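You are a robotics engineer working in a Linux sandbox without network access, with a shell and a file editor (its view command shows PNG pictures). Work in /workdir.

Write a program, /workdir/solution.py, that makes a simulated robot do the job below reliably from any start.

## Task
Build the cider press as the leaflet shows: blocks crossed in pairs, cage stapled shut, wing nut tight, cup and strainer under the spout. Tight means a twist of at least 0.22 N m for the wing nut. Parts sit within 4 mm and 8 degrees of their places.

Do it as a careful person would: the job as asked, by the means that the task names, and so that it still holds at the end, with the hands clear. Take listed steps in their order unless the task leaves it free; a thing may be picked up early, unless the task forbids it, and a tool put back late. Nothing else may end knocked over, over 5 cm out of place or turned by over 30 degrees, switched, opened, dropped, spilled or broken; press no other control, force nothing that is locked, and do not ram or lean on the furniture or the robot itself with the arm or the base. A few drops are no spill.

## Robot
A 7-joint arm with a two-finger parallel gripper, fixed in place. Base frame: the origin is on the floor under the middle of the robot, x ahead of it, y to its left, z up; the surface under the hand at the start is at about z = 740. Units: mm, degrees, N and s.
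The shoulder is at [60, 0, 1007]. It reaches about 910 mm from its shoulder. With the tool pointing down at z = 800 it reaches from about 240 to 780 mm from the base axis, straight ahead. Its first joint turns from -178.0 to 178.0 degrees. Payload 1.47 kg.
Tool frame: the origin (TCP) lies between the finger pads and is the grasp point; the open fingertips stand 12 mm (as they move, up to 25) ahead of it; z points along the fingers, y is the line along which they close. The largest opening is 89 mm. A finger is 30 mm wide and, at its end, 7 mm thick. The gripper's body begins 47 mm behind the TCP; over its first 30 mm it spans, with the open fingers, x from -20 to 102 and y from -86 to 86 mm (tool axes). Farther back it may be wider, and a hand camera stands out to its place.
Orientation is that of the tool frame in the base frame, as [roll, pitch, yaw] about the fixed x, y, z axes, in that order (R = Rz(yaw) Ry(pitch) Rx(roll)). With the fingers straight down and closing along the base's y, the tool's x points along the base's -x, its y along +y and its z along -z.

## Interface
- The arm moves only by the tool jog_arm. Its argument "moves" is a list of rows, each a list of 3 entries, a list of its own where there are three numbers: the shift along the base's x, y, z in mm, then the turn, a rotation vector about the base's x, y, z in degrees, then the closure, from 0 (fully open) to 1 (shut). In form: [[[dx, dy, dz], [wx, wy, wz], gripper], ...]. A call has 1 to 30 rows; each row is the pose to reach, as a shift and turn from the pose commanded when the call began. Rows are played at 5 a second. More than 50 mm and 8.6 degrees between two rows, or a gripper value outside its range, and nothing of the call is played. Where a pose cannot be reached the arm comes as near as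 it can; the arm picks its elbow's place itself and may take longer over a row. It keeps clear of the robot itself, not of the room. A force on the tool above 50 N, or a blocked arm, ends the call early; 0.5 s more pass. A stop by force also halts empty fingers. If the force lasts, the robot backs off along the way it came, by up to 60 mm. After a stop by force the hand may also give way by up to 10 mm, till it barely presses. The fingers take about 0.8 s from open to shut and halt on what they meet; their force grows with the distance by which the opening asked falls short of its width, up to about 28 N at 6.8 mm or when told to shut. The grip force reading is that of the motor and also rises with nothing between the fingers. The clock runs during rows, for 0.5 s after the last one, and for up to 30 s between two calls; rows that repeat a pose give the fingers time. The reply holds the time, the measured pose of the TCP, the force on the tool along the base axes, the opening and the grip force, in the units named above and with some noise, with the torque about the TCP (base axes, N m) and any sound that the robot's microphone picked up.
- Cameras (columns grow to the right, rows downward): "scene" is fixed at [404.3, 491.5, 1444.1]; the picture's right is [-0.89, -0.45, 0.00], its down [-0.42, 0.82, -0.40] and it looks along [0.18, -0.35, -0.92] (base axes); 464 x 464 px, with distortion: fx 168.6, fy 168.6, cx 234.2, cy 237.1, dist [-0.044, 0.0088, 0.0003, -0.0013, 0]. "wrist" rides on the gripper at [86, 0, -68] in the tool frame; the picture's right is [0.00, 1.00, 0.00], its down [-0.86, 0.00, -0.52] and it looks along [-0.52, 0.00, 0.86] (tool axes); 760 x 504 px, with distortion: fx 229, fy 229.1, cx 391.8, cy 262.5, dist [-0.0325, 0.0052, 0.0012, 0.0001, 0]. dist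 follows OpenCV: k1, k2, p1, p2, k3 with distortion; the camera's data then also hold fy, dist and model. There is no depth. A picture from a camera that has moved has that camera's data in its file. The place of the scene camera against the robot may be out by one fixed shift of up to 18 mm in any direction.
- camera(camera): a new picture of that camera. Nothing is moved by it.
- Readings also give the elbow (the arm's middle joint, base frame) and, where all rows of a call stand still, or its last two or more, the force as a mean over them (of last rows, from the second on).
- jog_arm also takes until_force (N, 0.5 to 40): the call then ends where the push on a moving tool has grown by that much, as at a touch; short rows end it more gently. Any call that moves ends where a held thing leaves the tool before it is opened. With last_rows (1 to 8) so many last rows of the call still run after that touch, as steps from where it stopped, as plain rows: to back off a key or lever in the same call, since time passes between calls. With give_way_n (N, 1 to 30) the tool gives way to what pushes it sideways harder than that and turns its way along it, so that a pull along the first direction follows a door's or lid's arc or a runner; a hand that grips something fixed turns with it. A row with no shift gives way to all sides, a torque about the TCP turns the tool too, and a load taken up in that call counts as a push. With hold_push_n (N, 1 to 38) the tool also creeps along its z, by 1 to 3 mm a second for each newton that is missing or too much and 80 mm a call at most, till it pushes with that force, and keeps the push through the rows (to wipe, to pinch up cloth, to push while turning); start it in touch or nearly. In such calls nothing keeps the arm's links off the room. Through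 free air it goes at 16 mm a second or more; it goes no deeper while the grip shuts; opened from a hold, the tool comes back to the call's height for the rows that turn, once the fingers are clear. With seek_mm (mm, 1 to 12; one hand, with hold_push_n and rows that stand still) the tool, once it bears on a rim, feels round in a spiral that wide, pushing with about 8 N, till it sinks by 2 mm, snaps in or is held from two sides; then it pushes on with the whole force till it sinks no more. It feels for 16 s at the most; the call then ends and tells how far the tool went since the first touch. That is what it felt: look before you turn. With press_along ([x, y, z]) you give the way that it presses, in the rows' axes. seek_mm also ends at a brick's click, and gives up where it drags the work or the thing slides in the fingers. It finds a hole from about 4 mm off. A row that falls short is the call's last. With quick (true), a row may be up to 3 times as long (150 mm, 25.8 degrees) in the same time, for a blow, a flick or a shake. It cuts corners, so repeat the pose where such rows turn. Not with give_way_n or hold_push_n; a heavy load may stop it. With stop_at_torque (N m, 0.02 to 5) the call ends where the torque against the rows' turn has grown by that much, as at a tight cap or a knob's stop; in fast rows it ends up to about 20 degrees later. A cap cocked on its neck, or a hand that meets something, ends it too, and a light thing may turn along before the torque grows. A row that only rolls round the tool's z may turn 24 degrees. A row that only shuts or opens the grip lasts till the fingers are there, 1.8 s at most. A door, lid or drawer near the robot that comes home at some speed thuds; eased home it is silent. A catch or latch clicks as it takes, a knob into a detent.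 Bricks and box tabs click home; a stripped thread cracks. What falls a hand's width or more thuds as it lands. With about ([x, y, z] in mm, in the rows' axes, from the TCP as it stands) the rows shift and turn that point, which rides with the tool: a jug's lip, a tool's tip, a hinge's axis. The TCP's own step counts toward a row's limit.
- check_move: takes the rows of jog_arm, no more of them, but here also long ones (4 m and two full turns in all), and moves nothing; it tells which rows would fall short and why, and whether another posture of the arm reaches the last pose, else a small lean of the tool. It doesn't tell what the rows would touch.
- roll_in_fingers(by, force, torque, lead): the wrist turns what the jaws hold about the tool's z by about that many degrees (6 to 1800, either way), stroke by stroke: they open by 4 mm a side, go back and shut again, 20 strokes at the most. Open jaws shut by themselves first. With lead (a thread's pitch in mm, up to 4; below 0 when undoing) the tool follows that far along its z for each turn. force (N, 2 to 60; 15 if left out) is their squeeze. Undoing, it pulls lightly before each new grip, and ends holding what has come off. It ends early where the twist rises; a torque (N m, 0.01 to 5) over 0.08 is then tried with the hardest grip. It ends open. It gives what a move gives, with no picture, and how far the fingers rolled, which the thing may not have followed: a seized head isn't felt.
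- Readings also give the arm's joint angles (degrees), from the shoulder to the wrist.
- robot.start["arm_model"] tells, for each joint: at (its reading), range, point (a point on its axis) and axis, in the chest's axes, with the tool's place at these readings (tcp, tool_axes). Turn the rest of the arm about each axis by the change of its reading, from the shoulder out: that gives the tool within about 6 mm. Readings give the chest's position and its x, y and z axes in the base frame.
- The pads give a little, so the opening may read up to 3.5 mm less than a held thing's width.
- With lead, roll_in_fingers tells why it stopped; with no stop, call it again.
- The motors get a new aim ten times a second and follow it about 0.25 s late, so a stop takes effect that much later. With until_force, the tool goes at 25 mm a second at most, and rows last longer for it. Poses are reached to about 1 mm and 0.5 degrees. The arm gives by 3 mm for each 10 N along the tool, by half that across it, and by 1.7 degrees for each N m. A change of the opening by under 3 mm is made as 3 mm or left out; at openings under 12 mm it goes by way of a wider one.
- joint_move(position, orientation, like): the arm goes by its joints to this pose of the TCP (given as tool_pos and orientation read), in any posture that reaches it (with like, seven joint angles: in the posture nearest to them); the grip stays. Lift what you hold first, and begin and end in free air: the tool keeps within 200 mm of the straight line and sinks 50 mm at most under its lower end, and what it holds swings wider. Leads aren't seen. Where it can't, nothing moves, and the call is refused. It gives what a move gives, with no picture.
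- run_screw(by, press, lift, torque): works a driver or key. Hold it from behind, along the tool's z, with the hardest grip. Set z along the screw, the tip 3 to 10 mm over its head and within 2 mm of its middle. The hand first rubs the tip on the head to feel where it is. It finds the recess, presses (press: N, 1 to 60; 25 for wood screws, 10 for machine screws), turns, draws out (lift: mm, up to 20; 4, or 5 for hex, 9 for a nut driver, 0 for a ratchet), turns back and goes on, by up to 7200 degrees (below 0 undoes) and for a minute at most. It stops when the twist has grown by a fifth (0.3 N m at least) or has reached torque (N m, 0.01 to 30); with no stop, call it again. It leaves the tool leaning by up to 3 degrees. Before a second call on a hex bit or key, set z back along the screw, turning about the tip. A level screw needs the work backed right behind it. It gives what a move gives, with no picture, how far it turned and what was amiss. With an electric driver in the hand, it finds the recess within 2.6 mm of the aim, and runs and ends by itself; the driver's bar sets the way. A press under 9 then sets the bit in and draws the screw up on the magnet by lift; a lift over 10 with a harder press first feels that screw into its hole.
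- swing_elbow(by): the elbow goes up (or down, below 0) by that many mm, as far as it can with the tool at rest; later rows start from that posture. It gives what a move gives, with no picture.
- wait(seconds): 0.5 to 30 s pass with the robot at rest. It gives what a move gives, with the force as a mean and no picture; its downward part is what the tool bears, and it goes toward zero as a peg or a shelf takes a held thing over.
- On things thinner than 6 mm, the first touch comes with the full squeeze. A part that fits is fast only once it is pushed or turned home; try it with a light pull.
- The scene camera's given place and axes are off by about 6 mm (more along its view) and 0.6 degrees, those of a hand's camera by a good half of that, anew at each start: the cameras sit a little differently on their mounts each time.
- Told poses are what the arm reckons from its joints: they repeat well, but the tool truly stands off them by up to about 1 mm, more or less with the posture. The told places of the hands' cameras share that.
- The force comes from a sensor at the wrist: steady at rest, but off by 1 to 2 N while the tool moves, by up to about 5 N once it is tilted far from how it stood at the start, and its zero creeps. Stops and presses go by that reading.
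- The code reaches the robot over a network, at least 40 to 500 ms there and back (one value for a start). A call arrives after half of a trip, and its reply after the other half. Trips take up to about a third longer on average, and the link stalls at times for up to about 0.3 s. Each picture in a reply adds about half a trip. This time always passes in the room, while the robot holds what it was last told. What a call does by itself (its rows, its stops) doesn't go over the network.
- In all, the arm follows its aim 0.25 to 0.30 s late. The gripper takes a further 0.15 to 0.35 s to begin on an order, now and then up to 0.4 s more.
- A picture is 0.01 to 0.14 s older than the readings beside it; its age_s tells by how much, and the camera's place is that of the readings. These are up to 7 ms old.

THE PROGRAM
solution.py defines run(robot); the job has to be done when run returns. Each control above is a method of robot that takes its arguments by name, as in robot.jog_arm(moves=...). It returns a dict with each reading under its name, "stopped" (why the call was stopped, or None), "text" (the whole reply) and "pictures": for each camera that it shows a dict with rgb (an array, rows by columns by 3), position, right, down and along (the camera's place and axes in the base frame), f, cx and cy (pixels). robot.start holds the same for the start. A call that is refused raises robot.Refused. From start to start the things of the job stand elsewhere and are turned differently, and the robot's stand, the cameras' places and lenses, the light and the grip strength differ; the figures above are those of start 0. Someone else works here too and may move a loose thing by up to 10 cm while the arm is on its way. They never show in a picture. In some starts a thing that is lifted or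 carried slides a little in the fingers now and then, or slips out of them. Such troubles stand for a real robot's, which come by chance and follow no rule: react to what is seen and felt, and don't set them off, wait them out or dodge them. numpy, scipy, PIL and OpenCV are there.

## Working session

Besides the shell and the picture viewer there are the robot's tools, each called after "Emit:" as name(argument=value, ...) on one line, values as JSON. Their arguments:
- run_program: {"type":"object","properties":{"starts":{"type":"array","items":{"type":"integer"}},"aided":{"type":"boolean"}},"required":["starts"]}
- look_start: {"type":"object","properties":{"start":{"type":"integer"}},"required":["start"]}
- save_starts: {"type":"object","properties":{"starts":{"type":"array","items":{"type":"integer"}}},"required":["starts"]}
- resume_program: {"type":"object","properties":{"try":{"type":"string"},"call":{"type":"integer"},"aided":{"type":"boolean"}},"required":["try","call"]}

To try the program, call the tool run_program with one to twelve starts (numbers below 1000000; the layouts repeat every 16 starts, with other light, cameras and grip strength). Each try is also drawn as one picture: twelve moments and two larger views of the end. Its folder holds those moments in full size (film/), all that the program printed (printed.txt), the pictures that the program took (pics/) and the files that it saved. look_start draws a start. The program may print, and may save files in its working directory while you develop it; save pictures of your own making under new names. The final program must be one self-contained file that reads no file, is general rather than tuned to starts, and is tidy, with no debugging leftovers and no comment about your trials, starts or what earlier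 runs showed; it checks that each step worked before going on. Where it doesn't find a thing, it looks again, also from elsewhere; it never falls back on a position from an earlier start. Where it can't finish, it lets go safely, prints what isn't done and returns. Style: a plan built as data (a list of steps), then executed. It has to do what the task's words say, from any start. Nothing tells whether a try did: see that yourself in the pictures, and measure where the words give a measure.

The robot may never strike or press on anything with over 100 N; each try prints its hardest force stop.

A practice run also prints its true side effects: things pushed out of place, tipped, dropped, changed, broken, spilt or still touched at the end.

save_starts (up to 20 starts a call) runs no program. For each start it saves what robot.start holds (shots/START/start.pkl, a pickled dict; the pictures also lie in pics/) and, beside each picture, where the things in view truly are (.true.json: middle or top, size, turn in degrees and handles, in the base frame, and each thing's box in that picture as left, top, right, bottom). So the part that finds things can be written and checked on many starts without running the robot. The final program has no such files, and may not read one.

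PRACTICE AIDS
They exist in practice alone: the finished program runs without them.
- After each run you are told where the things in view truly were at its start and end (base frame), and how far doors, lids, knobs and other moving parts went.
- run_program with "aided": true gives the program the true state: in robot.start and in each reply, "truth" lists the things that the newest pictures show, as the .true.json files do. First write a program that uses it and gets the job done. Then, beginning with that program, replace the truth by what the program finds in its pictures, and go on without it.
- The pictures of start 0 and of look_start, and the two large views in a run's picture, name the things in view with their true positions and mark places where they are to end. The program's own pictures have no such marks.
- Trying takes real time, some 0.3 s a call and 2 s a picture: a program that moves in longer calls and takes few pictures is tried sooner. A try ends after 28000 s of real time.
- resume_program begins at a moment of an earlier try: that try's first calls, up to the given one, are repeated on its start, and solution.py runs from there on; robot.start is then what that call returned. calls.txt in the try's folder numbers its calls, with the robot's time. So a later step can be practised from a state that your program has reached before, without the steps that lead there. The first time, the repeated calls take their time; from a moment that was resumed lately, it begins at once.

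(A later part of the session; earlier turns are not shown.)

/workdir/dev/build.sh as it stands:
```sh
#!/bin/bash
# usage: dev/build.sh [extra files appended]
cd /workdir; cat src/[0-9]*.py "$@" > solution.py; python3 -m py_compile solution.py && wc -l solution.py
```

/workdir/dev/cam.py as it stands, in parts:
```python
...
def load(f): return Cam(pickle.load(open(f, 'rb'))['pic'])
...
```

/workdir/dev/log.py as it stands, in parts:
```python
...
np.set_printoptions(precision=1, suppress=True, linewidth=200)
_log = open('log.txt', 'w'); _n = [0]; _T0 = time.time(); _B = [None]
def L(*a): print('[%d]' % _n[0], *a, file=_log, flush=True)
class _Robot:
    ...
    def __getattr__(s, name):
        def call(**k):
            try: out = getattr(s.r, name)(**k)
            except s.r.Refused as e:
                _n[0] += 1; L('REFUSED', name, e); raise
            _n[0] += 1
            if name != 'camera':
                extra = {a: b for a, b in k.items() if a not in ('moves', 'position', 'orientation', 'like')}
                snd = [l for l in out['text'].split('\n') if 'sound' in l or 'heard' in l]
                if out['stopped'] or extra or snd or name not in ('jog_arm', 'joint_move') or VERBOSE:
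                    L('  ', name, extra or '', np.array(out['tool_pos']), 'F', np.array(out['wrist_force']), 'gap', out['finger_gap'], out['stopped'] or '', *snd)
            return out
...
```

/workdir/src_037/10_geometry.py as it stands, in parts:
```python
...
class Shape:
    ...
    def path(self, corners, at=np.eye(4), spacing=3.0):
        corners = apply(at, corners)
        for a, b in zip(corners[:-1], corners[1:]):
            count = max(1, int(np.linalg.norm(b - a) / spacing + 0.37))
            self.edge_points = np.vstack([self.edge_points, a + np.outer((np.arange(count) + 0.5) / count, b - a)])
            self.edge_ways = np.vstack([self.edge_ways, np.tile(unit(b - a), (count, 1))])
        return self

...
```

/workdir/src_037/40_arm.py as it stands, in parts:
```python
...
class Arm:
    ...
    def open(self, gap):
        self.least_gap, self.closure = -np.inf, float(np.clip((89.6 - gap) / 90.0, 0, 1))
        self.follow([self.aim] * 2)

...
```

```bash
cd /workdir; cat src/50_plan.py
```

```text
# ------------------------------------------------------------ planning moves

SAFE_HEIGHT = TABLE + SPINDLE_TOP + 65      # what swings across the table keeps above this
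SHOVE = 75.0                                # how far a thing is pushed at a time
CARRY_HEIGHT = TABLE + 42                   # a load is carried no higher than this, where nothing stands in its way


@dataclass(eq=False)
class Place:
    """Where a thing is to go.

    supports: the things that fix the place; find: gives its pose from theirs.
    period: the turn about the vertical that leaves the thing as good as before.
    approach: offsets, in the place's axes, by which the thing comes in.
    drop: how far above the place it is let go; slack: how far short of that a touch may stop it.
    """
    supports: list
    find: object
    period: float
    approach: tuple = ((0, 0, STANDOFF),)
    drop: float = 0.0
    slack: float = 6.0
    lying: np.ndarray = field(default_factory=shift)
    most_lean: float = 90.0

    @classmethod
    def on_table(cls, spot, period, lying, drop):
        return cls([], lambda: spot, period, drop=drop, slack=np.inf, lying=inverse(lying))

    def pose(self, angle):
        return self.find() @ turn(z=angle) @ inverse(self.lying)

    def offsets(self):
        return tuple(self.find()[:3, :3] @ offset for offset in self.approach)

    def way_out(self):
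        return tuple(offset + self.drop * UP for offset in self.offsets()) if self.supports else ()

    def way(self, angle, grip):
        """The tool's poses by which it brings a thing here, last the one in which it lets go."""
        contact = moved(self.pose(angle) @ grip.pose, self.drop * UP)
        return along_fingers(contact) if grip.axial and not self.supports else way_to(contact, self.offsets())


@dataclass(eq=False)
class Visit:
    """The tool's way down to a thing or a place, its climb from there to a safe height, and the posture up there."""
    way: list
    angle: float = 0.0
    cost: float = np.inf
    climb: list = None
    posture: np.ndarray = None


@dataclass(eq=False)
class Transfer:
    grip: Grip
    take: Visit
    put: Visit
    place: Place

    @property
    def cost(self):
        return self.grip.cost + self.take.cost + self.put.cost


def angles_of(period):
    return np.arange(0.0, 360.0, period or 30.0)


def way_to(contact, offsets):
    return [moved(contact, offset) for offset in offsets] + [contact]


def along_fingers(contact):
    return way_to(contact, [-1.5 * STANDOFF * contact[:3, 2]])


def empty_handed(way):
    """A way without its shifts along the closing line, so that open jaws keep clear of what lies between them."""
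    contact, closing = way[-1], way[-1][:3, 1]
    offsets = [pose[:3, 3] - contact[:3, 3] for pose in way[:-1]]
    return way_to(contact, [offset - closing * (offset @ closing) for offset in offsets])


def ways_to_grip(pose, grip, way_out):
    """The tool comes by the way out of a tight place; else straight down or, if it leans far, along its fingers."""
    contact = spun(pose @ grip.pose, grip.skew, apply(pose, grip.point))
    if grip.axial:
        return [along_fingers(contact)]
    if way_out or contact[2, 2] < -0.85:
        return [way_to(contact, way_out or [STANDOFF * UP])]
    return [way_to(contact, [STANDOFF * UP]), along_fingers(contact)]


def penalty(room, least, ample):
    return np.inf if room < least else 4 * (max(ample - room, 0) / (ample - least)) ** 2


def first_few(grips, least, cost, limit, count=5):
    """The first few grips, by their least cost, whose whole cost is under a limit."""
    grips = [grip for grip in sorted(grips, key=least) if least(grip) < limit]
    return list(islice((grip for grip in grips if grip.cost + cost(grip) < min(limit, least(grip) + 6)), count))


class Relief:
    """The heights that points have to keep to pass over things, with the wider a berth the less sure their places."""
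    CELL, COUNT = 8.0, 400

    def __init__(self, things):
        self.heights = np.full((self.COUNT, self.COUNT), CARRY_HEIGHT, np.float32)
        for thing in things:
            points, tops = apply(thing.pose, thing.kind.shape.skin), np.zeros_like(self.heights)
            np.maximum.at(tops, self.cells(points), points[:, 2] + 20)
            berth = 3 if thing.built else 5 if thing.sure else 13
            disc = cv2.getStructuringElement(cv2.MORPH_ELLIPSE, (2 * berth + 1,) * 2)
            self.heights = np.maximum(self.heights, cv2.dilate(tops, disc))

    def cells(self, points):
        return tuple(np.clip((points[:, :2] / self.CELL + self.COUNT / 2).astype(int), 0, self.COUNT - 1).T)

    def lift(self, points):
        """How far these points have to be raised together."""
        return (self.heights[self.cells(points)] - points[:, 2]).max()


class Planner:
    """Chooses grips and ways that the arm can follow without touching anything."""

    def __init__(self, joints, scene, fixed_camera):
        self.joints, self.scene, self.fixed_camera = joints, scene, np.array(fixed_camera, float)
        self.pedestal = Shape().drum(80, -300, 90), shift(*joints.shoulder)

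    # ways

    def hand_cost(self, pose, gap, bodies):
        pads, rest = (apply(pose, points) for points in hand_skin(gap))
        if pads[:, 2].min() < TABLE + 1:
            return np.inf
        return max(penalty(min(clearance(rest, bodies, 12), rest[:, 2].min() - TABLE), 3, 12),
                   penalty(clearance(pads, bodies, 4), 1, 4))

    def arm_cost(self, postures, bodies, swaying=False):
        links = self.joints.links(postures, swaying).reshape(-1, 3)
        return (self.joints.strain(postures).max() + penalty(clearance(links, bodies, 90), 55, 90)
                + penalty(np.linalg.norm(links - self.fixed_camera, axis=1).min(), 115, 170))

    def allows(self, poses, near, gap, bodies, swaying=False):
        """Whether the arm, in postures near these, can take its hand through these poses."""
        postures, reached = self.joints.solve(poses, np.broadcast_to(near, (len(poses), 7)))
        return (reached.all() and self.arm_cost(postures, bodies, swaying) < np.inf
                and all(self.hand_cost(pose, gap, bodies) < np.inf for pose in poses))

    def climbs(self, near, hang):
        """Ways from a pose up to a safe height: straight up for a part of it, then drawn in toward the shoulder."""
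        wrist, rise = near[:3, 3] - WRIST * near[:3, 2] - self.joints.shoulder, SAFE_HEIGHT + hang - near[2, 3]
        out, reach, rise = unit(wrist * (1, 1, 0)), np.linalg.norm(wrist[:2]), max(rise, 0) * UP
        radii = sorted({np.clip(reach, *span) for span in ((240, 540), (310, 450), (310, 360))}, reverse=True)
        if reach > 600:     # hardly farther in than keeps the arm's stretch the same
            radii.append(np.sqrt(wrist @ wrist - (wrist + rise)[2] ** 2) - 20)
        for radius in radii:
            for share in (0.25, 0.0, 0.6) if radius != reach else (0.0,):
                yield [near, moved(near, share * rise), moved(near, rise + out * (radius - reach))]

    def complete(self, visit, posture, thing, grip, gap):
        """Gives a visit its start on high and its whole cost; the cost is infinite where it can't be made."""
        bodies = self.scene.bodies(thing) + [self.pedestal]
        load = apply(inverse(grip.pose), thing.kind.shape.corners) if thing else np.zeros((1, 3))
        contact, near, low = visit.way[-1], visit.way[0], 0.0
        visit.cost = np.inf
        for pose in [near, *steps_to(near, visit.way[1], 20, 90), *visit.way[2:]][::-1]:
            low = max(low, self.hand_cost(pose, gap, bodies))
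            if low == np.inf:
                return visit
        for climb in self.climbs(near, max(25.0, contact[2, 3] - apply(contact, load)[:, 2].min())):
            poses = [pose for leg in zip(climb, climb[1:]) for pose in steps_to(*leg, 45, 90)]
            postures, reached = self.joints.solve([contact, near, *poses], [posture] * (len(poses) + 2))
            total, high = low + self.arm_cost(postures, bodies) if reached.all() else np.inf, 0.0
            for pose in poses[:-1]:
                if total + high < visit.cost:
                    high = max(high, self.hand_cost(pose, gap, bodies) - low,
                               penalty(clearance(apply(pose, load), bodies, 15), 3, 15))
            if total + high < visit.cost:
                visit.cost, visit.climb, visit.posture = total + high, climb[1:], postures[-1]
            if visit.cost < low + self.joints.strain(posture[None])[0] + 1:
                break
        return visit

    def way_up(self, pose, posture, thing, grip):
        """The climb to a safe height from a pose in the open."""
        visit = self.complete(Visit([pose, pose]), posture, thing, grip, grip.width)
        return visit.climb or [moved(pose, max(SAFE_HEIGHT + 70 - pose[2, 3], 0) * UP)]

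    def track(self, ends, bulge):
        """Poses a stride apart between two postures, by the joints but bent outward, and their rough postures."""
        postures = np.linspace(*ends, 300)
        if ends[:, 5].prod() < 0:       # the wrist has to come straight in the arm's own plane, or it would turn over
            postures[:, 4] *= np.clip(2 * (postures[:, 5:6] / ends[:, 5]).max(1) - 1, 0, 1)
        poses = self.joints.forward(postures)[0]
        outward = unit(poses[:, :2, 3] - self.joints.shoulder[:2])
        poses[:, :2, 3] += bulge * outward * np.sin(np.linspace(0, np.pi, len(poses)))[:, None]
        lengths = np.linalg.norm(np.diff(poses[:, :2, 3], axis=0), axis=1)
        angles = Rotation.from_matrix(poses[1:, :3, :3] @ poses[:-1, :3, :3].transpose(0, 2, 1)).magnitude()
        strides = np.cumsum(np.maximum(lengths / 22, np.degrees(angles) / 5.5)).astype(int)
        chosen = [0, *np.nonzero(np.diff(strides))[0] + 1, -1]
        return poses[chosen], postures[chosen]

    def lift_track(self, poses, postures, needs, bodies):
        """Raises a track in place, by gentle slopes, to the heights that it needs and till the arm's links pass too."""
        slopes = 30 * np.maximum(np.abs(np.arange(len(poses)) - np.arange(len(poses))[:, None]) - 1, 0)
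        for _ in range(8):
            poses[:, 2, 3] = (needs - slopes).max(1)
            postures[:], reached = self.joints.solve(poses, postures)
            close = np.array([clearance(links, bodies, 70) < 70 for links in self.joints.links(postures, True)])
            if not (close.any() and reached.all()):
                break
            needs[close] = poses[close, 2, 3] + 25

    def route(self, start, posture, visit, thing, grip):
        """The poses, if there are any, that carry a load low over the table to straight above a visit's way."""
        end, best, least = visit.way[0], [], np.inf
        ends = self.joints.solve([start, end], [posture, visit.posture])[0]
        bodies, load = self.scene.bodies(thing) + [self.pedestal], apply(inverse(grip.pose), thing.kind.shape.skin)
        relief = Relief(other for other in self.scene.things if other is not thing and other.kind is not WALL)
        points = np.vstack([load, *hand_skin(grip.width)])

        def risk(heights):
            middles = poses[:, :3, 3] + poses[:, :3, :3] @ load.mean(0)
            return np.sum(heights - TABLE + 300 * ~self.scene.on_table(middles, 40))

        for bulge in (0, -60, 60, -130, 130, 220):
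            poses, postures = self.track(ends, bulge)
            needs = poses[:, 2, 3] + [relief.lift(apply(pose, points)) for pose in poses]
            needs[[0, -1]] = np.maximum(needs[[0, -1]], (start[2, 3], end[2, 3]))
            if risk(needs) < least:
                self.lift_track(poses, postures, needs, bodies)
                rise, fall = steps_to(start, poses[0], 20, 90), steps_to(poses[-1], end, 20, 90)[:-1]
                whole = [*rise, *poses[1:], *fall, *visit.way]
                near = np.pad(postures, ((len(rise) - 1, len(fall) + len(visit.way)), (0, 0)), "edge")
                if (risk(poses[:, 2, 3]) < least and self.allows(whole, near, grip.width, bodies, swaying=True)
                        and all(clearance(apply(pose, load), bodies, 2) >= 2 for pose in rise + fall)):
                    best, least = [*rise, *poses[1:]], risk(poses[:, 2, 3])
        return best

    # grips

    def offers(self, grips, angles, ways_of):
        """For each grip the visits whose last pose the arm reaches, with their postures, the easiest first."""
        ways = [(grip, angle, way) for grip in grips for angle in angles for way in ways_of(grip, angle)]
        offers = {grip: [] for grip in grips}
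        if ways:
            postures, reached = self.joints.solve([way[-1] for _, _, way in ways])
            strains = self.joints.strain(postures)
            for index in np.argsort(strains, kind="stable"):
                grip, angle, way = ways[index]
                if reached[index]:
                    offers[grip].append((Visit(way, angle, strains[index]), postures[index]))
        return offers

    def best_visit(self, offers, thing, grip, gap):
        best = Visit([])
        for visit, posture in offers:
            if visit.cost + 0.3 < best.cost:
                best = min(best, self.complete(visit, posture, thing, grip, gap), key=lambda visit: visit.cost)
        return best

    def takes(self, thing, pose, grips, way_out=()):
        """A function that gives a grip's best visit to a thing, and the least that each grip's may cost."""
        stance = thing.kind.stance_at(pose)
        offers = self.offers(grips, angles_of(stance.period), lambda grip, angle: ways_to_grip(
            pose @ inverse(stance.pose) @ turn(z=angle) @ stance.pose, grip, way_out))
        return (lru_cache(None)(lambda grip: self.best_visit(offers[grip], thing, grip, grip.opening)),
                {grip: found[0][0].cost if found else np.inf for grip, found in offers.items()})

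    def puts(self, thing, place, grips):
        """The same for visits to a place."""
        offers = self.offers(grips, angles_of(place.period), lambda grip, angle: [place.way(angle, grip)])
        for found in offers.values():
            if found and -found[0][0].way[-1][2, 2] < np.cos(np.radians(place.most_lean)):
                found.clear()
        return (lru_cache(None)(lambda grip: self.best_visit(offers[grip], thing, grip, grip.release)),
                {grip: found[0][0].cost if found else np.inf for grip, found in offers.items()})

    @staticmethod
    def cheapest(takes, puts, place, limit=np.inf):
        """The cheapest transfer by one grip, or None if there is none under the limit."""
        (take, take_least), (put, put_least), best = takes, puts, None
        least = {grip: grip.cost + take_least[grip] + put_least[grip] for grip in take_least if grip in put_least}
        for grip in sorted(least, key=least.get):
            if least[grip] >= limit:
                break
            if grip.cost + take_least[grip] + put(grip).cost < limit:
                transfer = Transfer(grip, take(grip), put(grip), place)
                if transfer.cost < limit:
                    best, limit = transfer, transfer.cost
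        return best

    def free_spots(self, thing):
        """The roomiest spots within easy reach, amid the things on the table."""
        bodies, shape = self.scene.bodies(thing), thing.kind.shape
        spots = np.vstack([arc(radius, count=73) for radius in (380, 450, 520, 590)]) + self.joints.shoulder[:2]
        spots = at_height(spots, TABLE)
        spots = spots[self.scene.on_table(spots, 110)]
        room = np.array([clearance(spot + np.outer((5, 50, 100), UP), bodies, 160) for spot in spots])
        merit = room - np.linalg.norm(spots - thing.pose[:3, 3], axis=1) / 10
        chosen = []
        for index in np.argsort(-merit):
            if room[index] > np.linalg.norm(shape.half[:2]) + 15 and all(
                    np.linalg.norm(spots[index] - spot) > 90 for spot in chosen):
                chosen.append(spots[index])
        return [shift(*spot) for spot in chosen[:4]]

    def free_places(self, thing):
        """Places on the table for a thing as it stands or, if it has toppled, in its next stance."""
        stance = thing.stance
        return [Place.on_table(spot, 0, (stance.then or stance).pose, stance.drop) for spot in self.free_spots(thing)]

    def leads_on(self, thing, place, goal):
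        """Whether a thing that is left in a place can be brought from there to its goal."""
        grips = thing.kind.grips
        return bool(self.cheapest(self.takes(thing, place.pose(0), grips, place.way_out()),
                                  self.puts(thing, goal, grips), goal))

    def transfer(self, thing, places):
        """The next transfer that brings a thing toward one of these places: straight there, or to a better spot."""
        stance = thing.stance
        grips = [grip for grip in stance.grips if grip not in thing.failed]
        straight = [grip for grip in stance.grips if not grip.skew]
        takes = self.takes(thing, thing.pose, grips, thing.way_out)
        puts = {place: self.puts(thing, place, straight) for place in places}

        def onward(takes, limit):
            found = (self.cheapest(takes, puts[place], place, limit) for place in places)
            return min(filter(None, found), key=lambda transfer: transfer.cost, default=None)

        best = onward(takes, np.inf)
        limit = best.cost - 7 if best else np.inf
        first_grips = first_few(grips, lambda grip: grip.cost + takes[1][grip], lambda grip: takes[0](grip).cost, limit)
        from_above = [grip for grip in straight if (stance.pose @ grip.pose)[2, 2] < -0.5]
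        last_grips = [grip for put, least in puts.values() for grip in
                      first_few(from_above, lambda grip: grip.cost + least[grip], lambda grip: put(grip).cost, limit)]
        for spot in self.free_spots(thing) if first_grips and last_grips else []:
            for angle in np.arange(0, stance.period or 1, 30):
                place = Place.on_table(spot @ turn(z=angle), stance.period, stance.pose, stance.drop)
                second = onward(self.takes(thing, place.pose(0), list(dict.fromkeys(last_grips))), limit)
                first = second and self.cheapest(takes, self.puts(thing, place, first_grips), place,
                                                 limit - second.cost)
                if first:
                    best, limit = first, first.cost + second.cost
        return best

    def set_down(self, thing, grip):
        """A transfer of the load to a free spot: level if that can be, else as it hangs from an upright tool."""
        hanging = thing.kind.shape.laid(tool_down(0) @ inverse(grip.pose))
        fall = max(1.0, tip_of(grip.width) + 3 - (hanging @ grip.pose)[2, 3])
        for (lying, drop), spot in product(((thing.kind.stances[0].pose, 0), (hanging, fall)), self.free_spots(thing)):
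            place = Place.on_table(spot, 0, lying, drop)
            visit = self.puts(thing, place, [grip])[0](grip)
            if visit.cost < np.inf:
                return Transfer(grip, visit, visit, place)
        return None

    # shoves

    def free_pushes(self, thing):
        """The shifts by which a thing can slide over the table, those that lead to most room in easy reach first."""
        bodies, outside = self.scene.bodies(thing) + [self.pedestal], apply(thing.pose, thing.kind.shape.skin) + UP
        if thing.way_out or outside[:, 2].min() > TABLE + BOARD + 5:
            return []
        least = min(clearance(outside, bodies), 3) - 2

        def merit(push):
            reaches = np.linalg.norm((thing.middle + np.outer((1, 2, 3), push) - self.joints.shoulder)[:, :2], axis=1)
            room = sum(clearance(outside + times * push, bodies, 90) for times in (1, 2, 3))
            return room - sum(abs(reaches - 480)) / 4

        return [push for push in sorted(at_height(arc(SHOVE)[1:], 0), key=merit, reverse=True)
                if self.scene.on_table(thing.middle + push, 60)
                and all(clearance(outside + share * push, bodies) > least for share in np.linspace(0, 1, 7))]

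    def shove(self, thing):
        """A visit of the shut fingers to the side of a thing, and the shift by which they then push it; or None."""
        bodies, hand = self.scene.bodies(thing) + [self.pedestal], np.vstack(hand_skin(0))
        bottom, top = np.percentile(apply(thing.pose, thing.kind.shape.corners)[:, 2], (0, 100))
        heights = [bottom + np.clip((top - bottom) / 2, 3, 5)] + [TABLE + BOARD + 5] * int(top > TABLE + 2 * BOARD)
        for height, aside, push in product(heights, (0, 16, -16), self.free_pushes(thing)):
            floor = shift(*thing.middle[:2], height) @ turn(z=np.degrees(np.arctan2(push[1], push[0]))) @ shift(y=aside)
            grips = pinches(floor, 10, 0, (0, 90, 180, 270), (0, 20, -20, 40, -40))
            grips = [grip for grip in grips if grip.pose[:3, 2] @ unit(push) > -0.4]    # an overhang would wedge it
            for grip, posture, reached in zip(grips, *self.joints.solve([grip.pose for grip in grips])):
                starts = (moved(grip.pose, -back * unit(push)) for back in range(0, 400, 4))
                start = next(pose for pose in starts if clearance(apply(pose, hand), [thing.body], 7) >= 7)
                if reached and self.allows(steps_to(start, moved(start, push), 15, 90), posture, 0, bodies):
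                    visit = self.complete(Visit(way_to(start, [STANDOFF * UP])), posture, None, grip, 0)
                    if visit.cost < 8:
                        return visit, push
        return None
```

```bash
cd /workdir; python3 - <<'EOF'
import json,glob,os,numpy as np
calls={int(l.split()[0]):(float(l.split()[1]),l.split()[3]) for l in open('/workdir/runs/037_start111/calls.txt') if l[0].isdigit()}
pics={}
for f in glob.glob('/workdir/runs/037_start111/pics/*wrist.json'):
    pics[int(os.path.basename(f).split('_')[0])]=json.load(open(f))
last=0; seq=[]
for n in sorted(calls):
    t,name=calls[n]
    if name=='camera' and n in pics:
        p=pics[n]; a=np.array(p['along']); d=np.array(p['down']); r=np.array(p['right'])
        z=0.856*a-0.517*d; x=-0.517*a-0.856*d
        tcp=np.array(p['position'])-86*x+68*z
        print(n,'%4.0f'%t,tcp.round().astype(int),'lean %d'%np.degrees(np.arccos(min(1,-z[2]))),' '.join(seq)); seq=[]
    else: seq.append({'jog_arm':'j','joint_move':'M','swing_elbow':'E'}.get(name,name)+'%.1f'%(t-last))
    last=t
EOF
```

```text
10   22 [ 580  -16 1084] lean 14 M9.4 camera0.1 M2.2 camera0.1 M2.5 camera0.1 M3.9 camera0.1 M3.2
12   23 [ 523   72 1081] lean 22 M1.8
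20   32 [ 494 -251 1089] lean 27 M3.6 camera0.1 M1.5 camera0.1 M1.4 camera0.0 M2.3
22   35 [ 560    1 1089] lean 27 M2.2
24   37 [ 494  248 1089] lean 27 M2.3
44  104 [466 196 826] lean 40 M1.9 camera0.1 M2.0 camera0.1 M33.2 camera0.0 M3.8 j1.6 j1.7 j3.6 camera0.1 j3.1 j1.8 j1.4 j6.9 j3.0 E0.9 camera0.1 j1.3
53  120 [ 514  -17 1049] lean 41 j1.2 j6.6 j1.2 j1.4 j3.2 camera0.0 j1.4 M1.8
73  156 [494 376 829] lean 11 M2.4 j1.4 j2.8 j3.6 camera0.0 j2.9 j1.8 j2.2 j4.0 j1.2 E0.8 camera0.1 j1.1 j3.6 camera0.0 j1.3 j2.6 j1.6 j1.7
117  232 [537 -46 931] lean 12 j1.8 M1.6 camera0.3 M3.8 j1.4 j1.8 j3.6 camera0.0 j2.9 j2.0 j1.4 j3.9 j1.6 camera0.1 j1.1 j3.6 camera0.0 j1.3 j2.4 j1.4 j1.7 camera0.1 j1.9 M2.7 camera0.1 M3.0 j1.6 j1.8 j3.5 camera0.1 j2.8 j1.8 j1.4 j4.3 j2.6 camera0.1 j0.8 j3.6 camera0.1 j1.2 j2.0 j1.4 j1.3
120  237 [ 322  348 1088] lean 14 j1.8 M3.1
151  289 [295 559 816] lean 12 M3.0 j1.4 j2.2 j3.6 camera0.0 j3.1 j1.8 j1.5 j4.3 E0.9 j3.5 E0.9 j1.8 E0.9 camera0.1 j0.8 j3.6 camera0.1 j1.2 j2.0 j1.4 j1.4 camera0.0 j1.8 M2.6 camera0.0 M1.7 j1.4 j1.8 j3.6
162  308 [ 482  -45 1040] lean 12 j2.9 j1.8 j1.3 j4.1 E0.9 j2.4 E0.8 camera0.1 j0.9 j3.6
304  563 [ 599   30 1089] lean 19 j1.2 j2.0 j1.4 j1.4 camera0.0 j1.6 M1.4 camera0.1 M1.5 j1.4 j2.2 j3.6 camera0.0 j2.9 j1.8 j1.3 j4.2 j2.7 E0.9 camera0.1 j0.9 j3.5 camera0.1 j1.2 j2.0 j1.4 j1.4 camera0.0 j1.6 M2.0 camera0.0 M3.3 j1.4 j2.1 j3.6 camera0.1 j2.8 j1.8 j1.4 j4.2 j2.2 E0.8 camera0.1 j3.5 camera0.0 j1.2 j2.0 j1.4 j1.4 camera0.1 j1.6 M3.0 camera0.0 M2.8 j1.3 j3.0 j4.4 camera0.0 j2.9 j1.8 j1.4 j4.2 E0.8 j3.6 E1.2 j2.0 E0.9 camera0.0 j1.6 camera0.0 j3.6 camera0.1 j1.2 j2.0 j1.4 j1.4 camera0.0 j1.4 M3.1 camera0.0 M4.4 j1.0 j2.8 j3.6 camera0.1 j2.9 j2.6 j1.5 j4.2 j3.6 E0.9 j1.3 E0.9 camera0.1 j1.2 camera0.0 j1.3 j5.4 j1.4 j2.2 camera0.0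 j2.1 M1.5 camera0.0 M3.4 j1.4 j2.8 j4.4 camera0.0 j3.0 j1.8 j1.4 j3.9 j1.6 camera0.1 j2.9 camera0.0 j1.4 j5.4 j1.4 j2.2 camera0.0 j2.9 M2.0 camera0.1 M2.2 camera0.0 M10.1 j2.8 j2.1 j3.6 camera0.0 j3.2 j1.8 j1.4 j4.2 j2.4 j2.0 M1.3 camera0.0 M1.4
346  652 [ 536  -37 1089] lean 18 M1.6 camera0.1 M13.3 camera0.0 M1.9 camera0.0 M7.7 j1.8 j2.2 j3.5 camera0.1 j2.9 j1.8 j1.3 j2.8 camera0.0 j1.1 camera0.0 j1.1 j2.6 j1.4 j1.6 camera0.0 j2.5 M2.7 camera0.1 M3.0 camera0.0 M4.9 j1.4 j1.8 j3.6 camera0.1 j2.8 j1.6 j1.4 j4.4 j3.8 E0.9 j3.6 E0.8
391  740 [ 630 -421  828] lean 34 j1.3 camera0.0 j1.1 j1.8 j1.4 j1.4 camera0.1 j2.6 M1.9 j1.4 j2.8 j4.4 camera0.0 j2.7 j1.8 j1.3 j2.5 j2.0 M3.6 camera0.0 M2.2 camera0.0 M2.4 camera0.0 M13.9 j2.2 j3.0 j4.4 camera0.0 j2.9 j1.8 j1.4 j4.5 j2.6 camera0.1 j1.7 camera0.0 j1.3 j2.4 j1.8 j1.6 camera0.0 j1.7 M2.2
426  804 [ 605  -12 1014] lean 11 M1.3 camera0.1 M5.5 j1.4 j2.2 j3.6 camera0.0 j3.1 j1.8 j1.4 j3.8 j3.6 E1.1 j3.6 E0.9 j1.9 E0.9 camera0.1 j1.1 camera0.0 j1.1 j2.6 j1.4 j1.5 camera0.1 j2.3 M2.2 camera0.1 M3.2 camera0.0 M5.4 j1.6 j2.0 j3.6
433  822 [ 603  -11 1000] lean 12 j3.1 j1.8 j1.4 j3.8 j4.4 j3.0
455  859 [505 390 813] lean 0 j2.1 camera0.0 j1.1 j1.8 j1.4 j1.4 camera0.1 j2.5 M4.2 j1.4 j2.2 j3.6 camera0.1 j2.6 j1.8 j1.4 j4.0 j2.2 E0.9 camera0.1 j1.7
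501  934 [ 410  -12 1015] lean 11 j1.3 j2.4 j1.8 j1.6 camera0.1 j1.7 M2.1 camera0.1 M3.1 j1.2 j1.8 j3.6 camera0.0 j2.9 j1.8 j1.4 j4.0 j1.4 camera0.0 j1.7 camera0.0 j1.7 camera0.0 j1.2 j3.4 j1.4 j2.0 camera0.1 j1.3 M2.5 camera0.0 M2.0 j1.6 j2.8 j3.6 camera0.0 j2.9 j2.5 j1.4 j3.2 j2.2 j2.0 M1.9 camera0.1 M2.1
503  937 [410 -12 999] lean 11 M2.3
508  950 [409 -12 999] lean 12 M6.0 j1.6 j1.7 j3.6
516  963 [ 507 -390  819] lean 0 j2.8 j1.8 j1.4 j4.7 j1.4 camera0.0 j1.4
523  974 [ 510  -13 1041] lean 0 j1.2 j2.1 j1.3 j1.6 j2.4 M2.5
525  977 [ 510  -13 1053] lean 0 M2.0
527  979 [ 510  -13 1042] lean 0 M2.3
551 1020 [ 563 -119 1089] lean 14 M5.9 j1.5 j3.2 camera0.1 j2.8 j1.6 j1.4 j1.0 camera0.1 j1.2 camera0.1 j1.2 j2.5 j1.6 j1.6 camera0.1 j1.3 M3.3 camera0.0 M3.6 j1.4 j2.3 j3.6
564 1041 [ 511  -13 1034] lean 0 j3.0 j1.8 j1.4 j4.3 j3.0 camera0.1 j1.2 camera0.1 j1.2 j2.0 j1.2 j1.4
575 1060 [ 496  128 1088] lean 12 j1.2 M4.4 j1.8 j2.8 camera0.1 j0.8 j2.0 j2.0 j2.4 j1.8
587 1080 [ 510  -13 1034] lean 0 j2.5 j1.0 j2.2 j2.4 j1.6 camera0.0 j2.7 j1.0 j2.4 j2.4 j1.8
```

```bash
cd /workdir; cat > dev/timeline.py <<'EOF'
import json,glob,os,sys,numpy as np
run=sys.argv[1]
calls={int(l.split()[0]):(float(l.split()[1]),l.split()[3]) for l in open(f'/workdir/runs/{run}/calls.txt') if l[0].isdigit()}
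files=sorted(glob.glob(f'/workdir/runs/{run}/pics/*wrist.json'),key=lambda f:int(os.path.basename(f).split('_')[0]))[1:]
last=0; seq=[]
for n in sorted(calls):
    t,name=calls[n]
    if name=='camera':
        f=files.pop(0); p=json.load(open(f)); a=np.array(p['along']); d=np.array(p['down']); r=np.array(p['right'])
        z=0.856*a-0.517*d; x=-0.517*a-0.856*d
        tcp=np.array(p['position'])-86*x+68*z
        print(' '.join(seq),'| %d p%s %.0fs'%(n,os.path.basename(f).split('_')[0],t),tcp.round().astype(int),'L%d'%np.degrees(np.arccos(min(1,-z[2])))); seq=[]
    else: seq.append({'jog_arm':'j','joint_move':'M','swing_elbow':'E'}.get(name,name)+'%.1f'%(t-last))
    last=t
EOF
python3 dev/timeline.py 037_start111 | sed -n 14,140p
```

```text
M2.0 | 28 p034 41s [ 255 -279 1089] L7
M33.2 | 30 p037 74s [ 399  160 1088] L12
M3.8 j1.6 j1.7 j3.6 | 35 p044 85s [466 196 826] L40
j3.1 j1.8 j1.4 j6.9 j3.0 E0.9 | 42 p053 102s [ 514  -17 1049] L41
j1.3 | 44 p056 104s [ 515  -18 1044] L41
j1.2 j6.6 j1.2 j1.4 j3.2 | 50 p063 117s [ 514  -19 1043] L41
j1.4 M1.8 | 53 p067 120s [ 418  318 1088] L15
M2.4 j1.4 j2.8 j3.6 | 58 p073 131s [494 376 829] L11
j2.9 j1.8 j2.2 j4.0 j1.2 E0.8 | 65 p082 144s [ 538   27 1050] L12
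j1.1 j3.6 | 68 p085 148s [539  26 930] L12
j1.3 j2.6 j1.6 j1.7 | 73 p091 156s [538  23 931] L12
j1.8 M1.6 | 76 p094 159s [ 543  242 1088] L18
M3.8 j1.4 j1.8 j3.6 | 81 p100 170s [605 250 828] L11
j2.9 j2.0 j1.4 j3.9 j1.6 | 87 p107 182s [ 537  -49 1051] L12
j1.1 j3.6 | 90 p111 186s [538 -49 931] L12
j1.3 j2.4 j1.4 j1.7 | 95 p117 193s [537 -46 931] L12
j1.9 M2.7 | 98 p120 198s [ 322  348 1088] L14
M3.0 j1.6 j1.8 j3.5 | 103 p126 208s [364 437 816] L11
j2.8 j1.8 j1.4 j4.3 j2.6 | 109 p133 221s [ 537   22 1040] L11
j0.8 j3.6 | 112 p136 226s [537  23 939] L12
j1.2 j2.0 j1.4 j1.3 | 117 p142 232s [538  23 939] L12
j1.8 M3.1 | 120 p145 237s [ 271  462 1089] L16
M3.0 j1.4 j2.2 j3.6 | 125 p151 247s [295 559 816] L12
j3.1 j1.8 j1.5 j4.3 E0.9 j3.5 E0.9 j1.8 E0.9 | 135 p162 266s [ 482  -45 1040] L12
j0.8 j3.6 | 138 p165 270s [482 -45 939] L12
j1.2 j2.0 j1.4 j1.4 | 143 p171 276s [482 -46 939] L12
j1.8 M2.6 | 146 p174 280s [ 364  446 1089] L18
M1.7 j1.4 j1.8 j3.6 | 151 p180 289s [384 494 817] L12
j2.9 j1.8 j1.3 j4.1 E0.9 j2.4 E0.8 | 159 p188 303s [ 477   16 1040] L12
j0.9 j3.6 | 162 p192 308s [477  16 961] L12
j1.2 j2.0 j1.4 j1.4 | 167 p197 314s [478  16 960] L12
j1.6 M1.4 | 170 p200 317s [ 419  403 1089] L20
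M1.5 j1.4 j2.2 j3.6 | 175 p206 326s [508 490 817] L12
j2.9 j1.8 j1.3 j4.2 j2.7 E0.9 | 182 p213 340s [ 478  -39 1040] L12
j0.9 j3.5 | 185 p217 344s [478 -40 960] L12
j1.2 j2.0 j1.4 j1.4 | 190 p222 350s [478 -39 960] L12
j1.6 M2.0 | 193 p225 354s [ 498  316 1089] L21
M3.3 j1.4 j2.1 j3.6 | 198 p231 364s [635 389 817] L11
j2.8 j1.8 j1.4 j4.2 j2.2 E0.8 | 205 p238 377s [ 482  -44 1040] L12
j3.5 | 207 p240 381s [482 -45 979] L12
j1.2 j2.0 j1.4 j1.4 | 212 p246 387s [482 -45 980] L12
j1.6 M3.0 | 215 p249 392s [ 505  305 1089] L24
M2.8 j1.3 j3.0 j4.4 | 220 p254 403s [691 469 818] L47
j2.9 j1.8 j1.4 j4.2 E0.8 j3.6 E1.2 j2.0 E0.9 | 230 p265 422s [ 538  -49 1040] L48
j1.6 | 232 p267 424s [ 538  -49 1053] L48
j3.6 | 234 p269 427s [538 -49 991] L43
j1.2 j2.0 j1.4 j1.4 | 239 p275 433s [538 -49 990] L43
j1.4 M3.1 | 242 p278 438s [ 538 -242 1089] L17
M4.4 j1.0 j2.8 j3.6 | 247 p283 450s [ 599 -306  882] L0
j2.9 j2.6 j1.5 j4.2 j3.6 E0.9 j1.3 E0.9 | 256 p293 468s [511 138 973] L0
j1.2 | 258 p295 469s [512 138 973] L0
j1.3 j5.4 j1.4 j2.2 | 263 p301 479s [511  63 975] L0
j2.1 M1.5 | 266 p304 483s [ 599   30 1089] L19
M3.4 j1.4 j2.8 j4.4 | 271 p309 495s [694  44 884] L11
j3.0 j1.8 j1.4 j3.9 j1.6 | 277 p316 506s [ 507 -161 1026] L12
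j2.9 | 279 p318 509s [ 507 -161  978] L12
j1.4 j5.4 j1.4 j2.2 | 284 p323 520s [506 -85 976] L12
j2.9 M2.0 | 287 p326 525s [ 495 -321 1089] L21
M2.2 | 289 p328 527s [ 580 -145 1089] L18
M10.1 j2.8 j2.1 j3.6 | 294 p334 546s [ 664 -161  813] L0
j3.2 j1.8 j1.4 j4.2 j2.4 j2.0 M1.3 | 302 p342 562s [ 585  126 1090] L18
M1.4 | 304 p344 563s [ 521  282 1089] L18
M1.6 | 306 p346 565s [ 536  -37 1089] L18
M13.3 | 308 p349 578s [ 495 -321 1089] L21
M1.9 | 310 p351 580s [ 588  122 1089] L18
M7.7 j1.8 j2.2 j3.5 | 315 p356 596s [669 138 816] L10
j2.9 j1.8 j1.3 j2.8 | 320 p361 604s [562 290 814] L9
j1.1 | 322 p363 606s [562 291 814] L10
j1.1 j2.6 j1.4 j1.6 | 327 p369 612s [562 291 815] L10
j2.5 M2.7 | 330 p372 618s [ 496 -321 1089] L21
M3.0 | 332 p374 620s [ 512  259 1089] L17
M4.9 j1.4 j1.8 j3.6 | 337 p379 632s [552 285 814] L55
j2.8 j1.6 j1.4 j4.4 j3.8 E0.9 j3.6 E0.8 | 346 p389 652s [ 630 -421  836] L34
j1.3 | 348 p391 653s [ 630 -421  828] L34
j1.1 j1.8 j1.4 j1.4 | 353 p396 659s [ 631 -421  828] L34
j2.6 M1.9 j1.4 j2.8 j4.4 | 359 p402 672s [ 643 -421  840] L12
j2.7 j1.8 j1.3 j2.5 j2.0 M3.6 | 366 p410 686s [ 503 -309 1089] L21
M2.2 | 368 p412 688s [ 576 -159 1089] L21
M2.4 | 370 p414 690s [ 387 -431 1089] L21
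M13.9 j2.2 j3.0 j4.4 | 375 p420 714s [ 657 -420  842] L12
j2.9 j1.8 j1.4 j4.5 j2.6 | 381 p426 727s [ 605  -12 1014] L11
j1.7 | 383 p428 729s [605 -12 998] L10
j1.3 j2.4 j1.8 j1.6 | 388 p433 736s [ 603  -11 1000] L12
j1.7 M2.2 | 391 p436 740s [ 496 -320 1088] L21
M1.3 | 393 p438 741s [ 374 -438 1089] L20
M5.5 j1.4 j2.2 j3.6 | 398 p444 754s [ 469 -564  813] L0
j3.1 j1.8 j1.4 j3.8 j3.6 E1.1 j3.6 E0.9 j1.9 E0.9 | 409 p455 776s [505 390 813] L0
j1.1 | 411 p457 777s [505 390 812] L0
j1.1 j2.6 j1.4 j1.5 | 416 p462 784s [506 390 813] L0
j2.3 M2.2 | 419 p465 789s [ 494 -322 1089] L21
M3.2 | 421 p467 792s [ 460  334 1089] L17
M5.4 j1.6 j2.0 j3.6 | 426 p473 804s [501 399 814] L55
j3.1 j1.8 j1.4 j3.8 j4.4 j3.0 | 433 p480 822s [ 630 -420  837] L34
j2.1 | 435 p482 824s [ 630 -420  828] L34
j1.1 j1.8 j1.4 j1.4 | 440 p487 830s [ 630 -421  828] L34
j2.5 M4.2 j1.4 j2.2 j3.6 | 446 p494 844s [ 645 -421  841] L11
j2.6 j1.8 j1.4 j4.0 j2.2 E0.9 | 453 p501 857s [ 410  -12 1015] L11
j1.7 | 455 p503 859s [410 -12 999] L11
j1.3 j2.4 j1.8 j1.6 | 460 p508 866s [409 -12 999] L12
j1.7 M2.1 | 463 p511 870s [ 455 -342 1088] L17
M3.1 j1.2 j1.8 j3.6 | 468 p516 879s [ 507 -390  819] L0
j2.9 j1.8 j1.4 j4.0 j1.4 | 474 p523 891s [ 510  -13 1041] L0
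j1.7 | 476 p525 893s [ 510  -13 1053] L0
j1.7 | 478 p527 894s [ 510  -13 1042] L0
j1.2 j3.4 j1.4 j2.0 | 483 p532 902s [ 509  -13 1042] L0
j1.3 M2.5 | 486 p535 906s [ 402 -419 1090] L18
M2.0 j1.6 j2.8 j3.6 | 491 p540 916s [ 460 -490  817] L0
j2.9 j2.5 j1.4 j3.2 j2.2 j2.0 M1.9 | 499 p549 932s [ 443 -231 1088] L14
M2.1 | 501 p551 934s [ 563 -119 1089] L14
M2.3 | 503 p553 937s [ 308 -286 1089] L14
M6.0 j1.6 j1.7 j3.6 | 508 p558 950s [ 515 -311  813] L0
j2.8 j1.8 j1.4 j4.7 j1.4 | 514 p564 962s [ 511  -13 1034] L0
j1.4 | 516 p566 963s [ 511  -14 1028] L0
j1.2 j2.1 j1.3 j1.6 j2.4 M2.5 | 523 p573 974s [ 444  -11 1089] L12
M2.0 | 525 p575 977s [ 496  128 1088] L12
M2.3 | 527 p577 979s [ 382 -114 1089] L12
M5.9 j1.5 j3.2 | 531 p582 990s [ 510  -12 1024] L0
j2.8 j1.6 j1.4 j1.0 | 536 p587 996s [ 510  -13 1034] L0
j1.2 | 538 p589 998s [ 510  -13 1024] L0
j1.2 j2.5 j1.6 j1.6 | 543 p594 1005s [ 510  -13 1025] L0
j1.3 M3.3 | 546 p597 1009s [ 420 -402 1089] L22
M3.6 j1.4 j2.3 j3.6 | 551 p602 1020s [ 548 -549  817] L12
j3.0 j1.8 j1.4 j4.3 j3.0 | 557 p608 1034s [ 510  -10 1040] L11
j1.2 | 559 p610 1035s [ 510   -8 1034] L12
j1.2 j2.0 j1.2 j1.4 | 564 p616 1041s [ 510   -7 1034] L12
j1.2 M4.4 j1.8 j2.8 | 569 p621 1052s [ 510  -10 1032] L0
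j0.8 j2.0 j2.0 j2.4 j1.8 | 575 p627 1060s [ 510  -12 1002] L0
```

```bash
cd /workdir; python3 dev/timeline.py 037_start111 | sed -n '1,13p;141,200p'; cat dev/mont.py | head -20
```

```text
M9.4 | 2 p003 10s [ 422  -12 1081] L22
M2.2 | 4 p005 12s [ 491   84 1076] L19
M2.5 | 6 p007 14s [ 516  -95 1081] L21
M3.9 | 8 p010 18s [ 580  -16 1084] L14
M3.2 | 10 p012 22s [ 523   72 1081] L22
M1.8 | 12 p015 23s [ 488 -107 1076] L20
M3.6 | 14 p017 27s [ 310 -433 1089] L27
M1.5 | 16 p020 29s [ 494 -251 1089] L27
M1.4 | 18 p022 30s [ 560    1 1089] L27
M2.3 | 20 p024 32s [ 494  248 1089] L27
M2.2 | 22 p027 35s [ 312  432 1089] L27
M2.3 | 24 p029 37s [ 255  279 1089] L8
M1.9 | 26 p031 39s [ 401    0 1089] L7
j2.5 j1.0 j2.2 j2.4 j1.6 | 581 p633 1070s [ 510  -12 1001] L0
j2.7 j1.0 j2.4 j2.4 j1.8 | 587 p639 1080s [ 510  -12 1000] L0
j2.8 j1.0 j1.8 j2.4 j1.8 | 593 p645 1090s [ 510  -12 1000] L0
j2.8 j0.9 j2.0 j2.4 j1.6 | 599 p652 1100s [510 -12 998] L0
j2.7 j1.0 j2.2 j2.8 j1.8 | 605 p658 1111s [510 -12 997] L0
j2.7 j1.0 j2.0 j2.8 j1.8 | 611 p664 1121s [510 -12 997] L0
j2.8 j1.1 j2.0 j2.7 j1.6 | 617 p670 1131s [510 -12 995] L0
j2.7 j1.0 j2.0 j2.4 j1.6 | 623 p676 1141s [510 -12 995] L0
j2.8 j1.0 j1.7 j4.6 j1.6 | 629 p683 1153s [510 -13 994] L0
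j2.8 j0.9 j2.0 j4.8 j2.0 | 635 p689 1165s [510 -12 993] L0
j2.8 j0.9 j1.8 j4.2 j1.8 | 641 p695 1177s [510 -12 992] L0
j2.7 j1.0 j2.0 j0.8 j1.0 j1.0 j1.0 j1.0 j1.0 j0.9 j1.0 j1.0 j1.0 j1.0 j1.0 j1.8 j2.4 M2.6 | 660 p714 1201s [ 350 -178 1089] L9
M4.7 j1.0 j1.7 j3.6 | 665 p719 1212s [ 376 -197  843] L11
j3.6 j2.0 j1.3 j5.4 j3.6 E0.9 j2.6 E0.8 | 674 p729 1232s [ 510 -178  931] L11
j1.0 j3.6 | 677 p732 1237s [ 509 -178  854] L12
j1.7 | 679 p734 1239s [ 510 -178  867] L12
j1.8 j4.0 j1.4 j2.2 | 684 p739 1248s [ 509 -178  854] L11
j3.1 M2.0 | 687 p742 1254s [ 339 -346 1089] L14
M2.2 j1.4 j2.0 j3.5 | 692 p747 1263s [ 383 -403  815] L12
j2.9 j2.3 j1.4 j3.6 | 697 p752 1273s [ 510 -178  902] L12
j2.5 | 699 p754 1276s [ 510 -178  863] L11
j1.2 j3.6 j1.4 j2.2 | 704 p760 1284s [ 511 -177  863] L12
import sys,pickle,cv2,numpy as np
d=sys.argv[1]; names=sys.argv[2].split(','); cols=int(sys.argv[3]) if len(sys.argv)>3 else 2
crop=[int(v) for v in sys.argv[4].split(',')] if len(sys.argv)>4 else None
sc=float(sys.argv[5]) if len(sys.argv)>5 else 1
ims=[]
for n in names:
    try: im=pickle.load(open(f'{d}/{n}.pkl','rb'))['pic']['rgb'][...,::-1]
    except FileNotFoundError: im=cv2.imread(f'{d}/{n}.png')
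    if crop: im=im[crop[1]:crop[3],crop[0]:crop[2]]
    im=cv2.resize(im,None,fx=sc,fy=sc,interpolation=cv2.INTER_CUBIC)
    cv2.putText(im,n,(4,16),0,0.55,(0,255,255),1); ims.append(im)
while len(ims)%cols: ims.append(np.zeros_like(ims[0]))
cv2.imwrite('view/a.png',np.vstack([np.hstack(ims[i:i+cols]) for i in range(0,len(ims),cols)]))
```

```bash
cd /workdir; python3 - <<'EOF'
s=open('dev/log.py').read()
s=s.replace("""            _n[0] += 1
            if name != 'camera':
""","""            _n[0] += 1
            pickle.dump((_n[0], name, k, {a: b for a, b in out.items() if a != 'pictures'}), _calls); _calls.flush()
            if name != 'camera':
""").replace("_log = open('log.txt', 'w');","_log = open('log.txt', 'w'); _calls = open('calls.pkl', 'wb');")
open('dev/log.py','w').write(s)
EOF
grep -n "_calls" dev/log.py; bash dev/build.sh dev/log.py
```

```text
6:_log = open('log.txt', 'w'); _calls = open('calls.pkl', 'wb'); _n = [0]; _T0 = time.time(); _B = [None]
16:            pickle.dump((_n[0], name, k, {a: b for a, b in out.items() if a != 'pictures'}), _calls); _calls.flush()
2398 solution.py
```

Emit:
run_program(starts=[111])

```text
start 111: the program ran to its end; ended at 1197 s after 669 calls; force stops 0; side effects: none; picture: runs/038_start111/film.png
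truly, at the start (base frame, mm): drain disc middle [463.0, 191.0, 752.0], turned 109.0 degrees; half-moon board middle [469.0, 365.0, 753.0], turned 116.0 degrees; half-moon board middle [611.0, 278.0, 753.0], turned 168.0 degrees; press block middle [363.0, 405.0, 750.0], turned -92.0 degrees; press block middle [410.0, 514.0, 750.0], turned -144.0 degrees; press block middle [298.0, 527.0, 750.0], turned 96.0 degrees; press block middle [524.0, 518.0, 750.0], turned -120.0 degrees; press block middle [639.0, 422.0, 750.0], turned -96.0 degrees; press block middle [726.0, 457.0, 750.0], turned -21.0 degrees; cage half middle [726.0, 39.0, 787.0], turned 173.0 degrees; cage half middle [600.0, -272.0, 787.0], turned -90.0 degrees; cage staple middle [459.0, -556.0, 746.0], turned 62.0 degrees; cage staple middle [673.0, -168.0, 746.0], turned -134.0 degrees; red pressure plate middle [508.0, -388.0, 749.0], turned -65.0 degrees; thrust washer middle [461.0, -489.0, 750.0], turned -106.0 degrees; juice cup middle [371.0, -188.0, 767.0], turned 123.0 degrees
truly, at the end (base frame, mm): half-moon board middle [511.0, -44.0, 867.0], turned -90.0 degrees; press block middle [510.0, 17.0, 910.0], turned 180.0 degrees; press block middle [511.0, -38.0, 910.0], turned -180.0 degrees; press block middle [482.0, -11.0, 930.0], turned -90.0 degrees; press block middle [538.0, -11.0, 930.0], turned 90.0 degrees; cage half middle [511.0, -52.0, 891.0], turned -90.0 degrees; cage half middle [511.0, 32.0, 891.0], turned 90.0 degrees; cage staple middle [419.0, -10.0, 926.0], turned 90.0 degrees; cage staple middle [601.0, -10.0, 926.0], turned -90.0 degrees; red pressure plate middle [510.0, -10.0, 949.0], turned -67.0 degrees; thrust washer middle [510.0, -11.0, 960.0],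 turned -112.0 degrees; juice cup middle [510.0, -153.0, 783.0], turned -90.0 degrees; juice strainer middle [510.0, -142.0, 810.0], turned -146.0 degrees; wing nut middle [510.0, -10.0, 980.0], turned 68.0 degrees; staple holder middle [630.0, -420.0, 756.0], turned -90.0 degrees; cider press leaflet middle [834.0, -333.0, 873.0], turned -88.0 degrees
block 4: it slipped out of the fingers
staple 1: it slipped out of the fingers
the cider press is built
```

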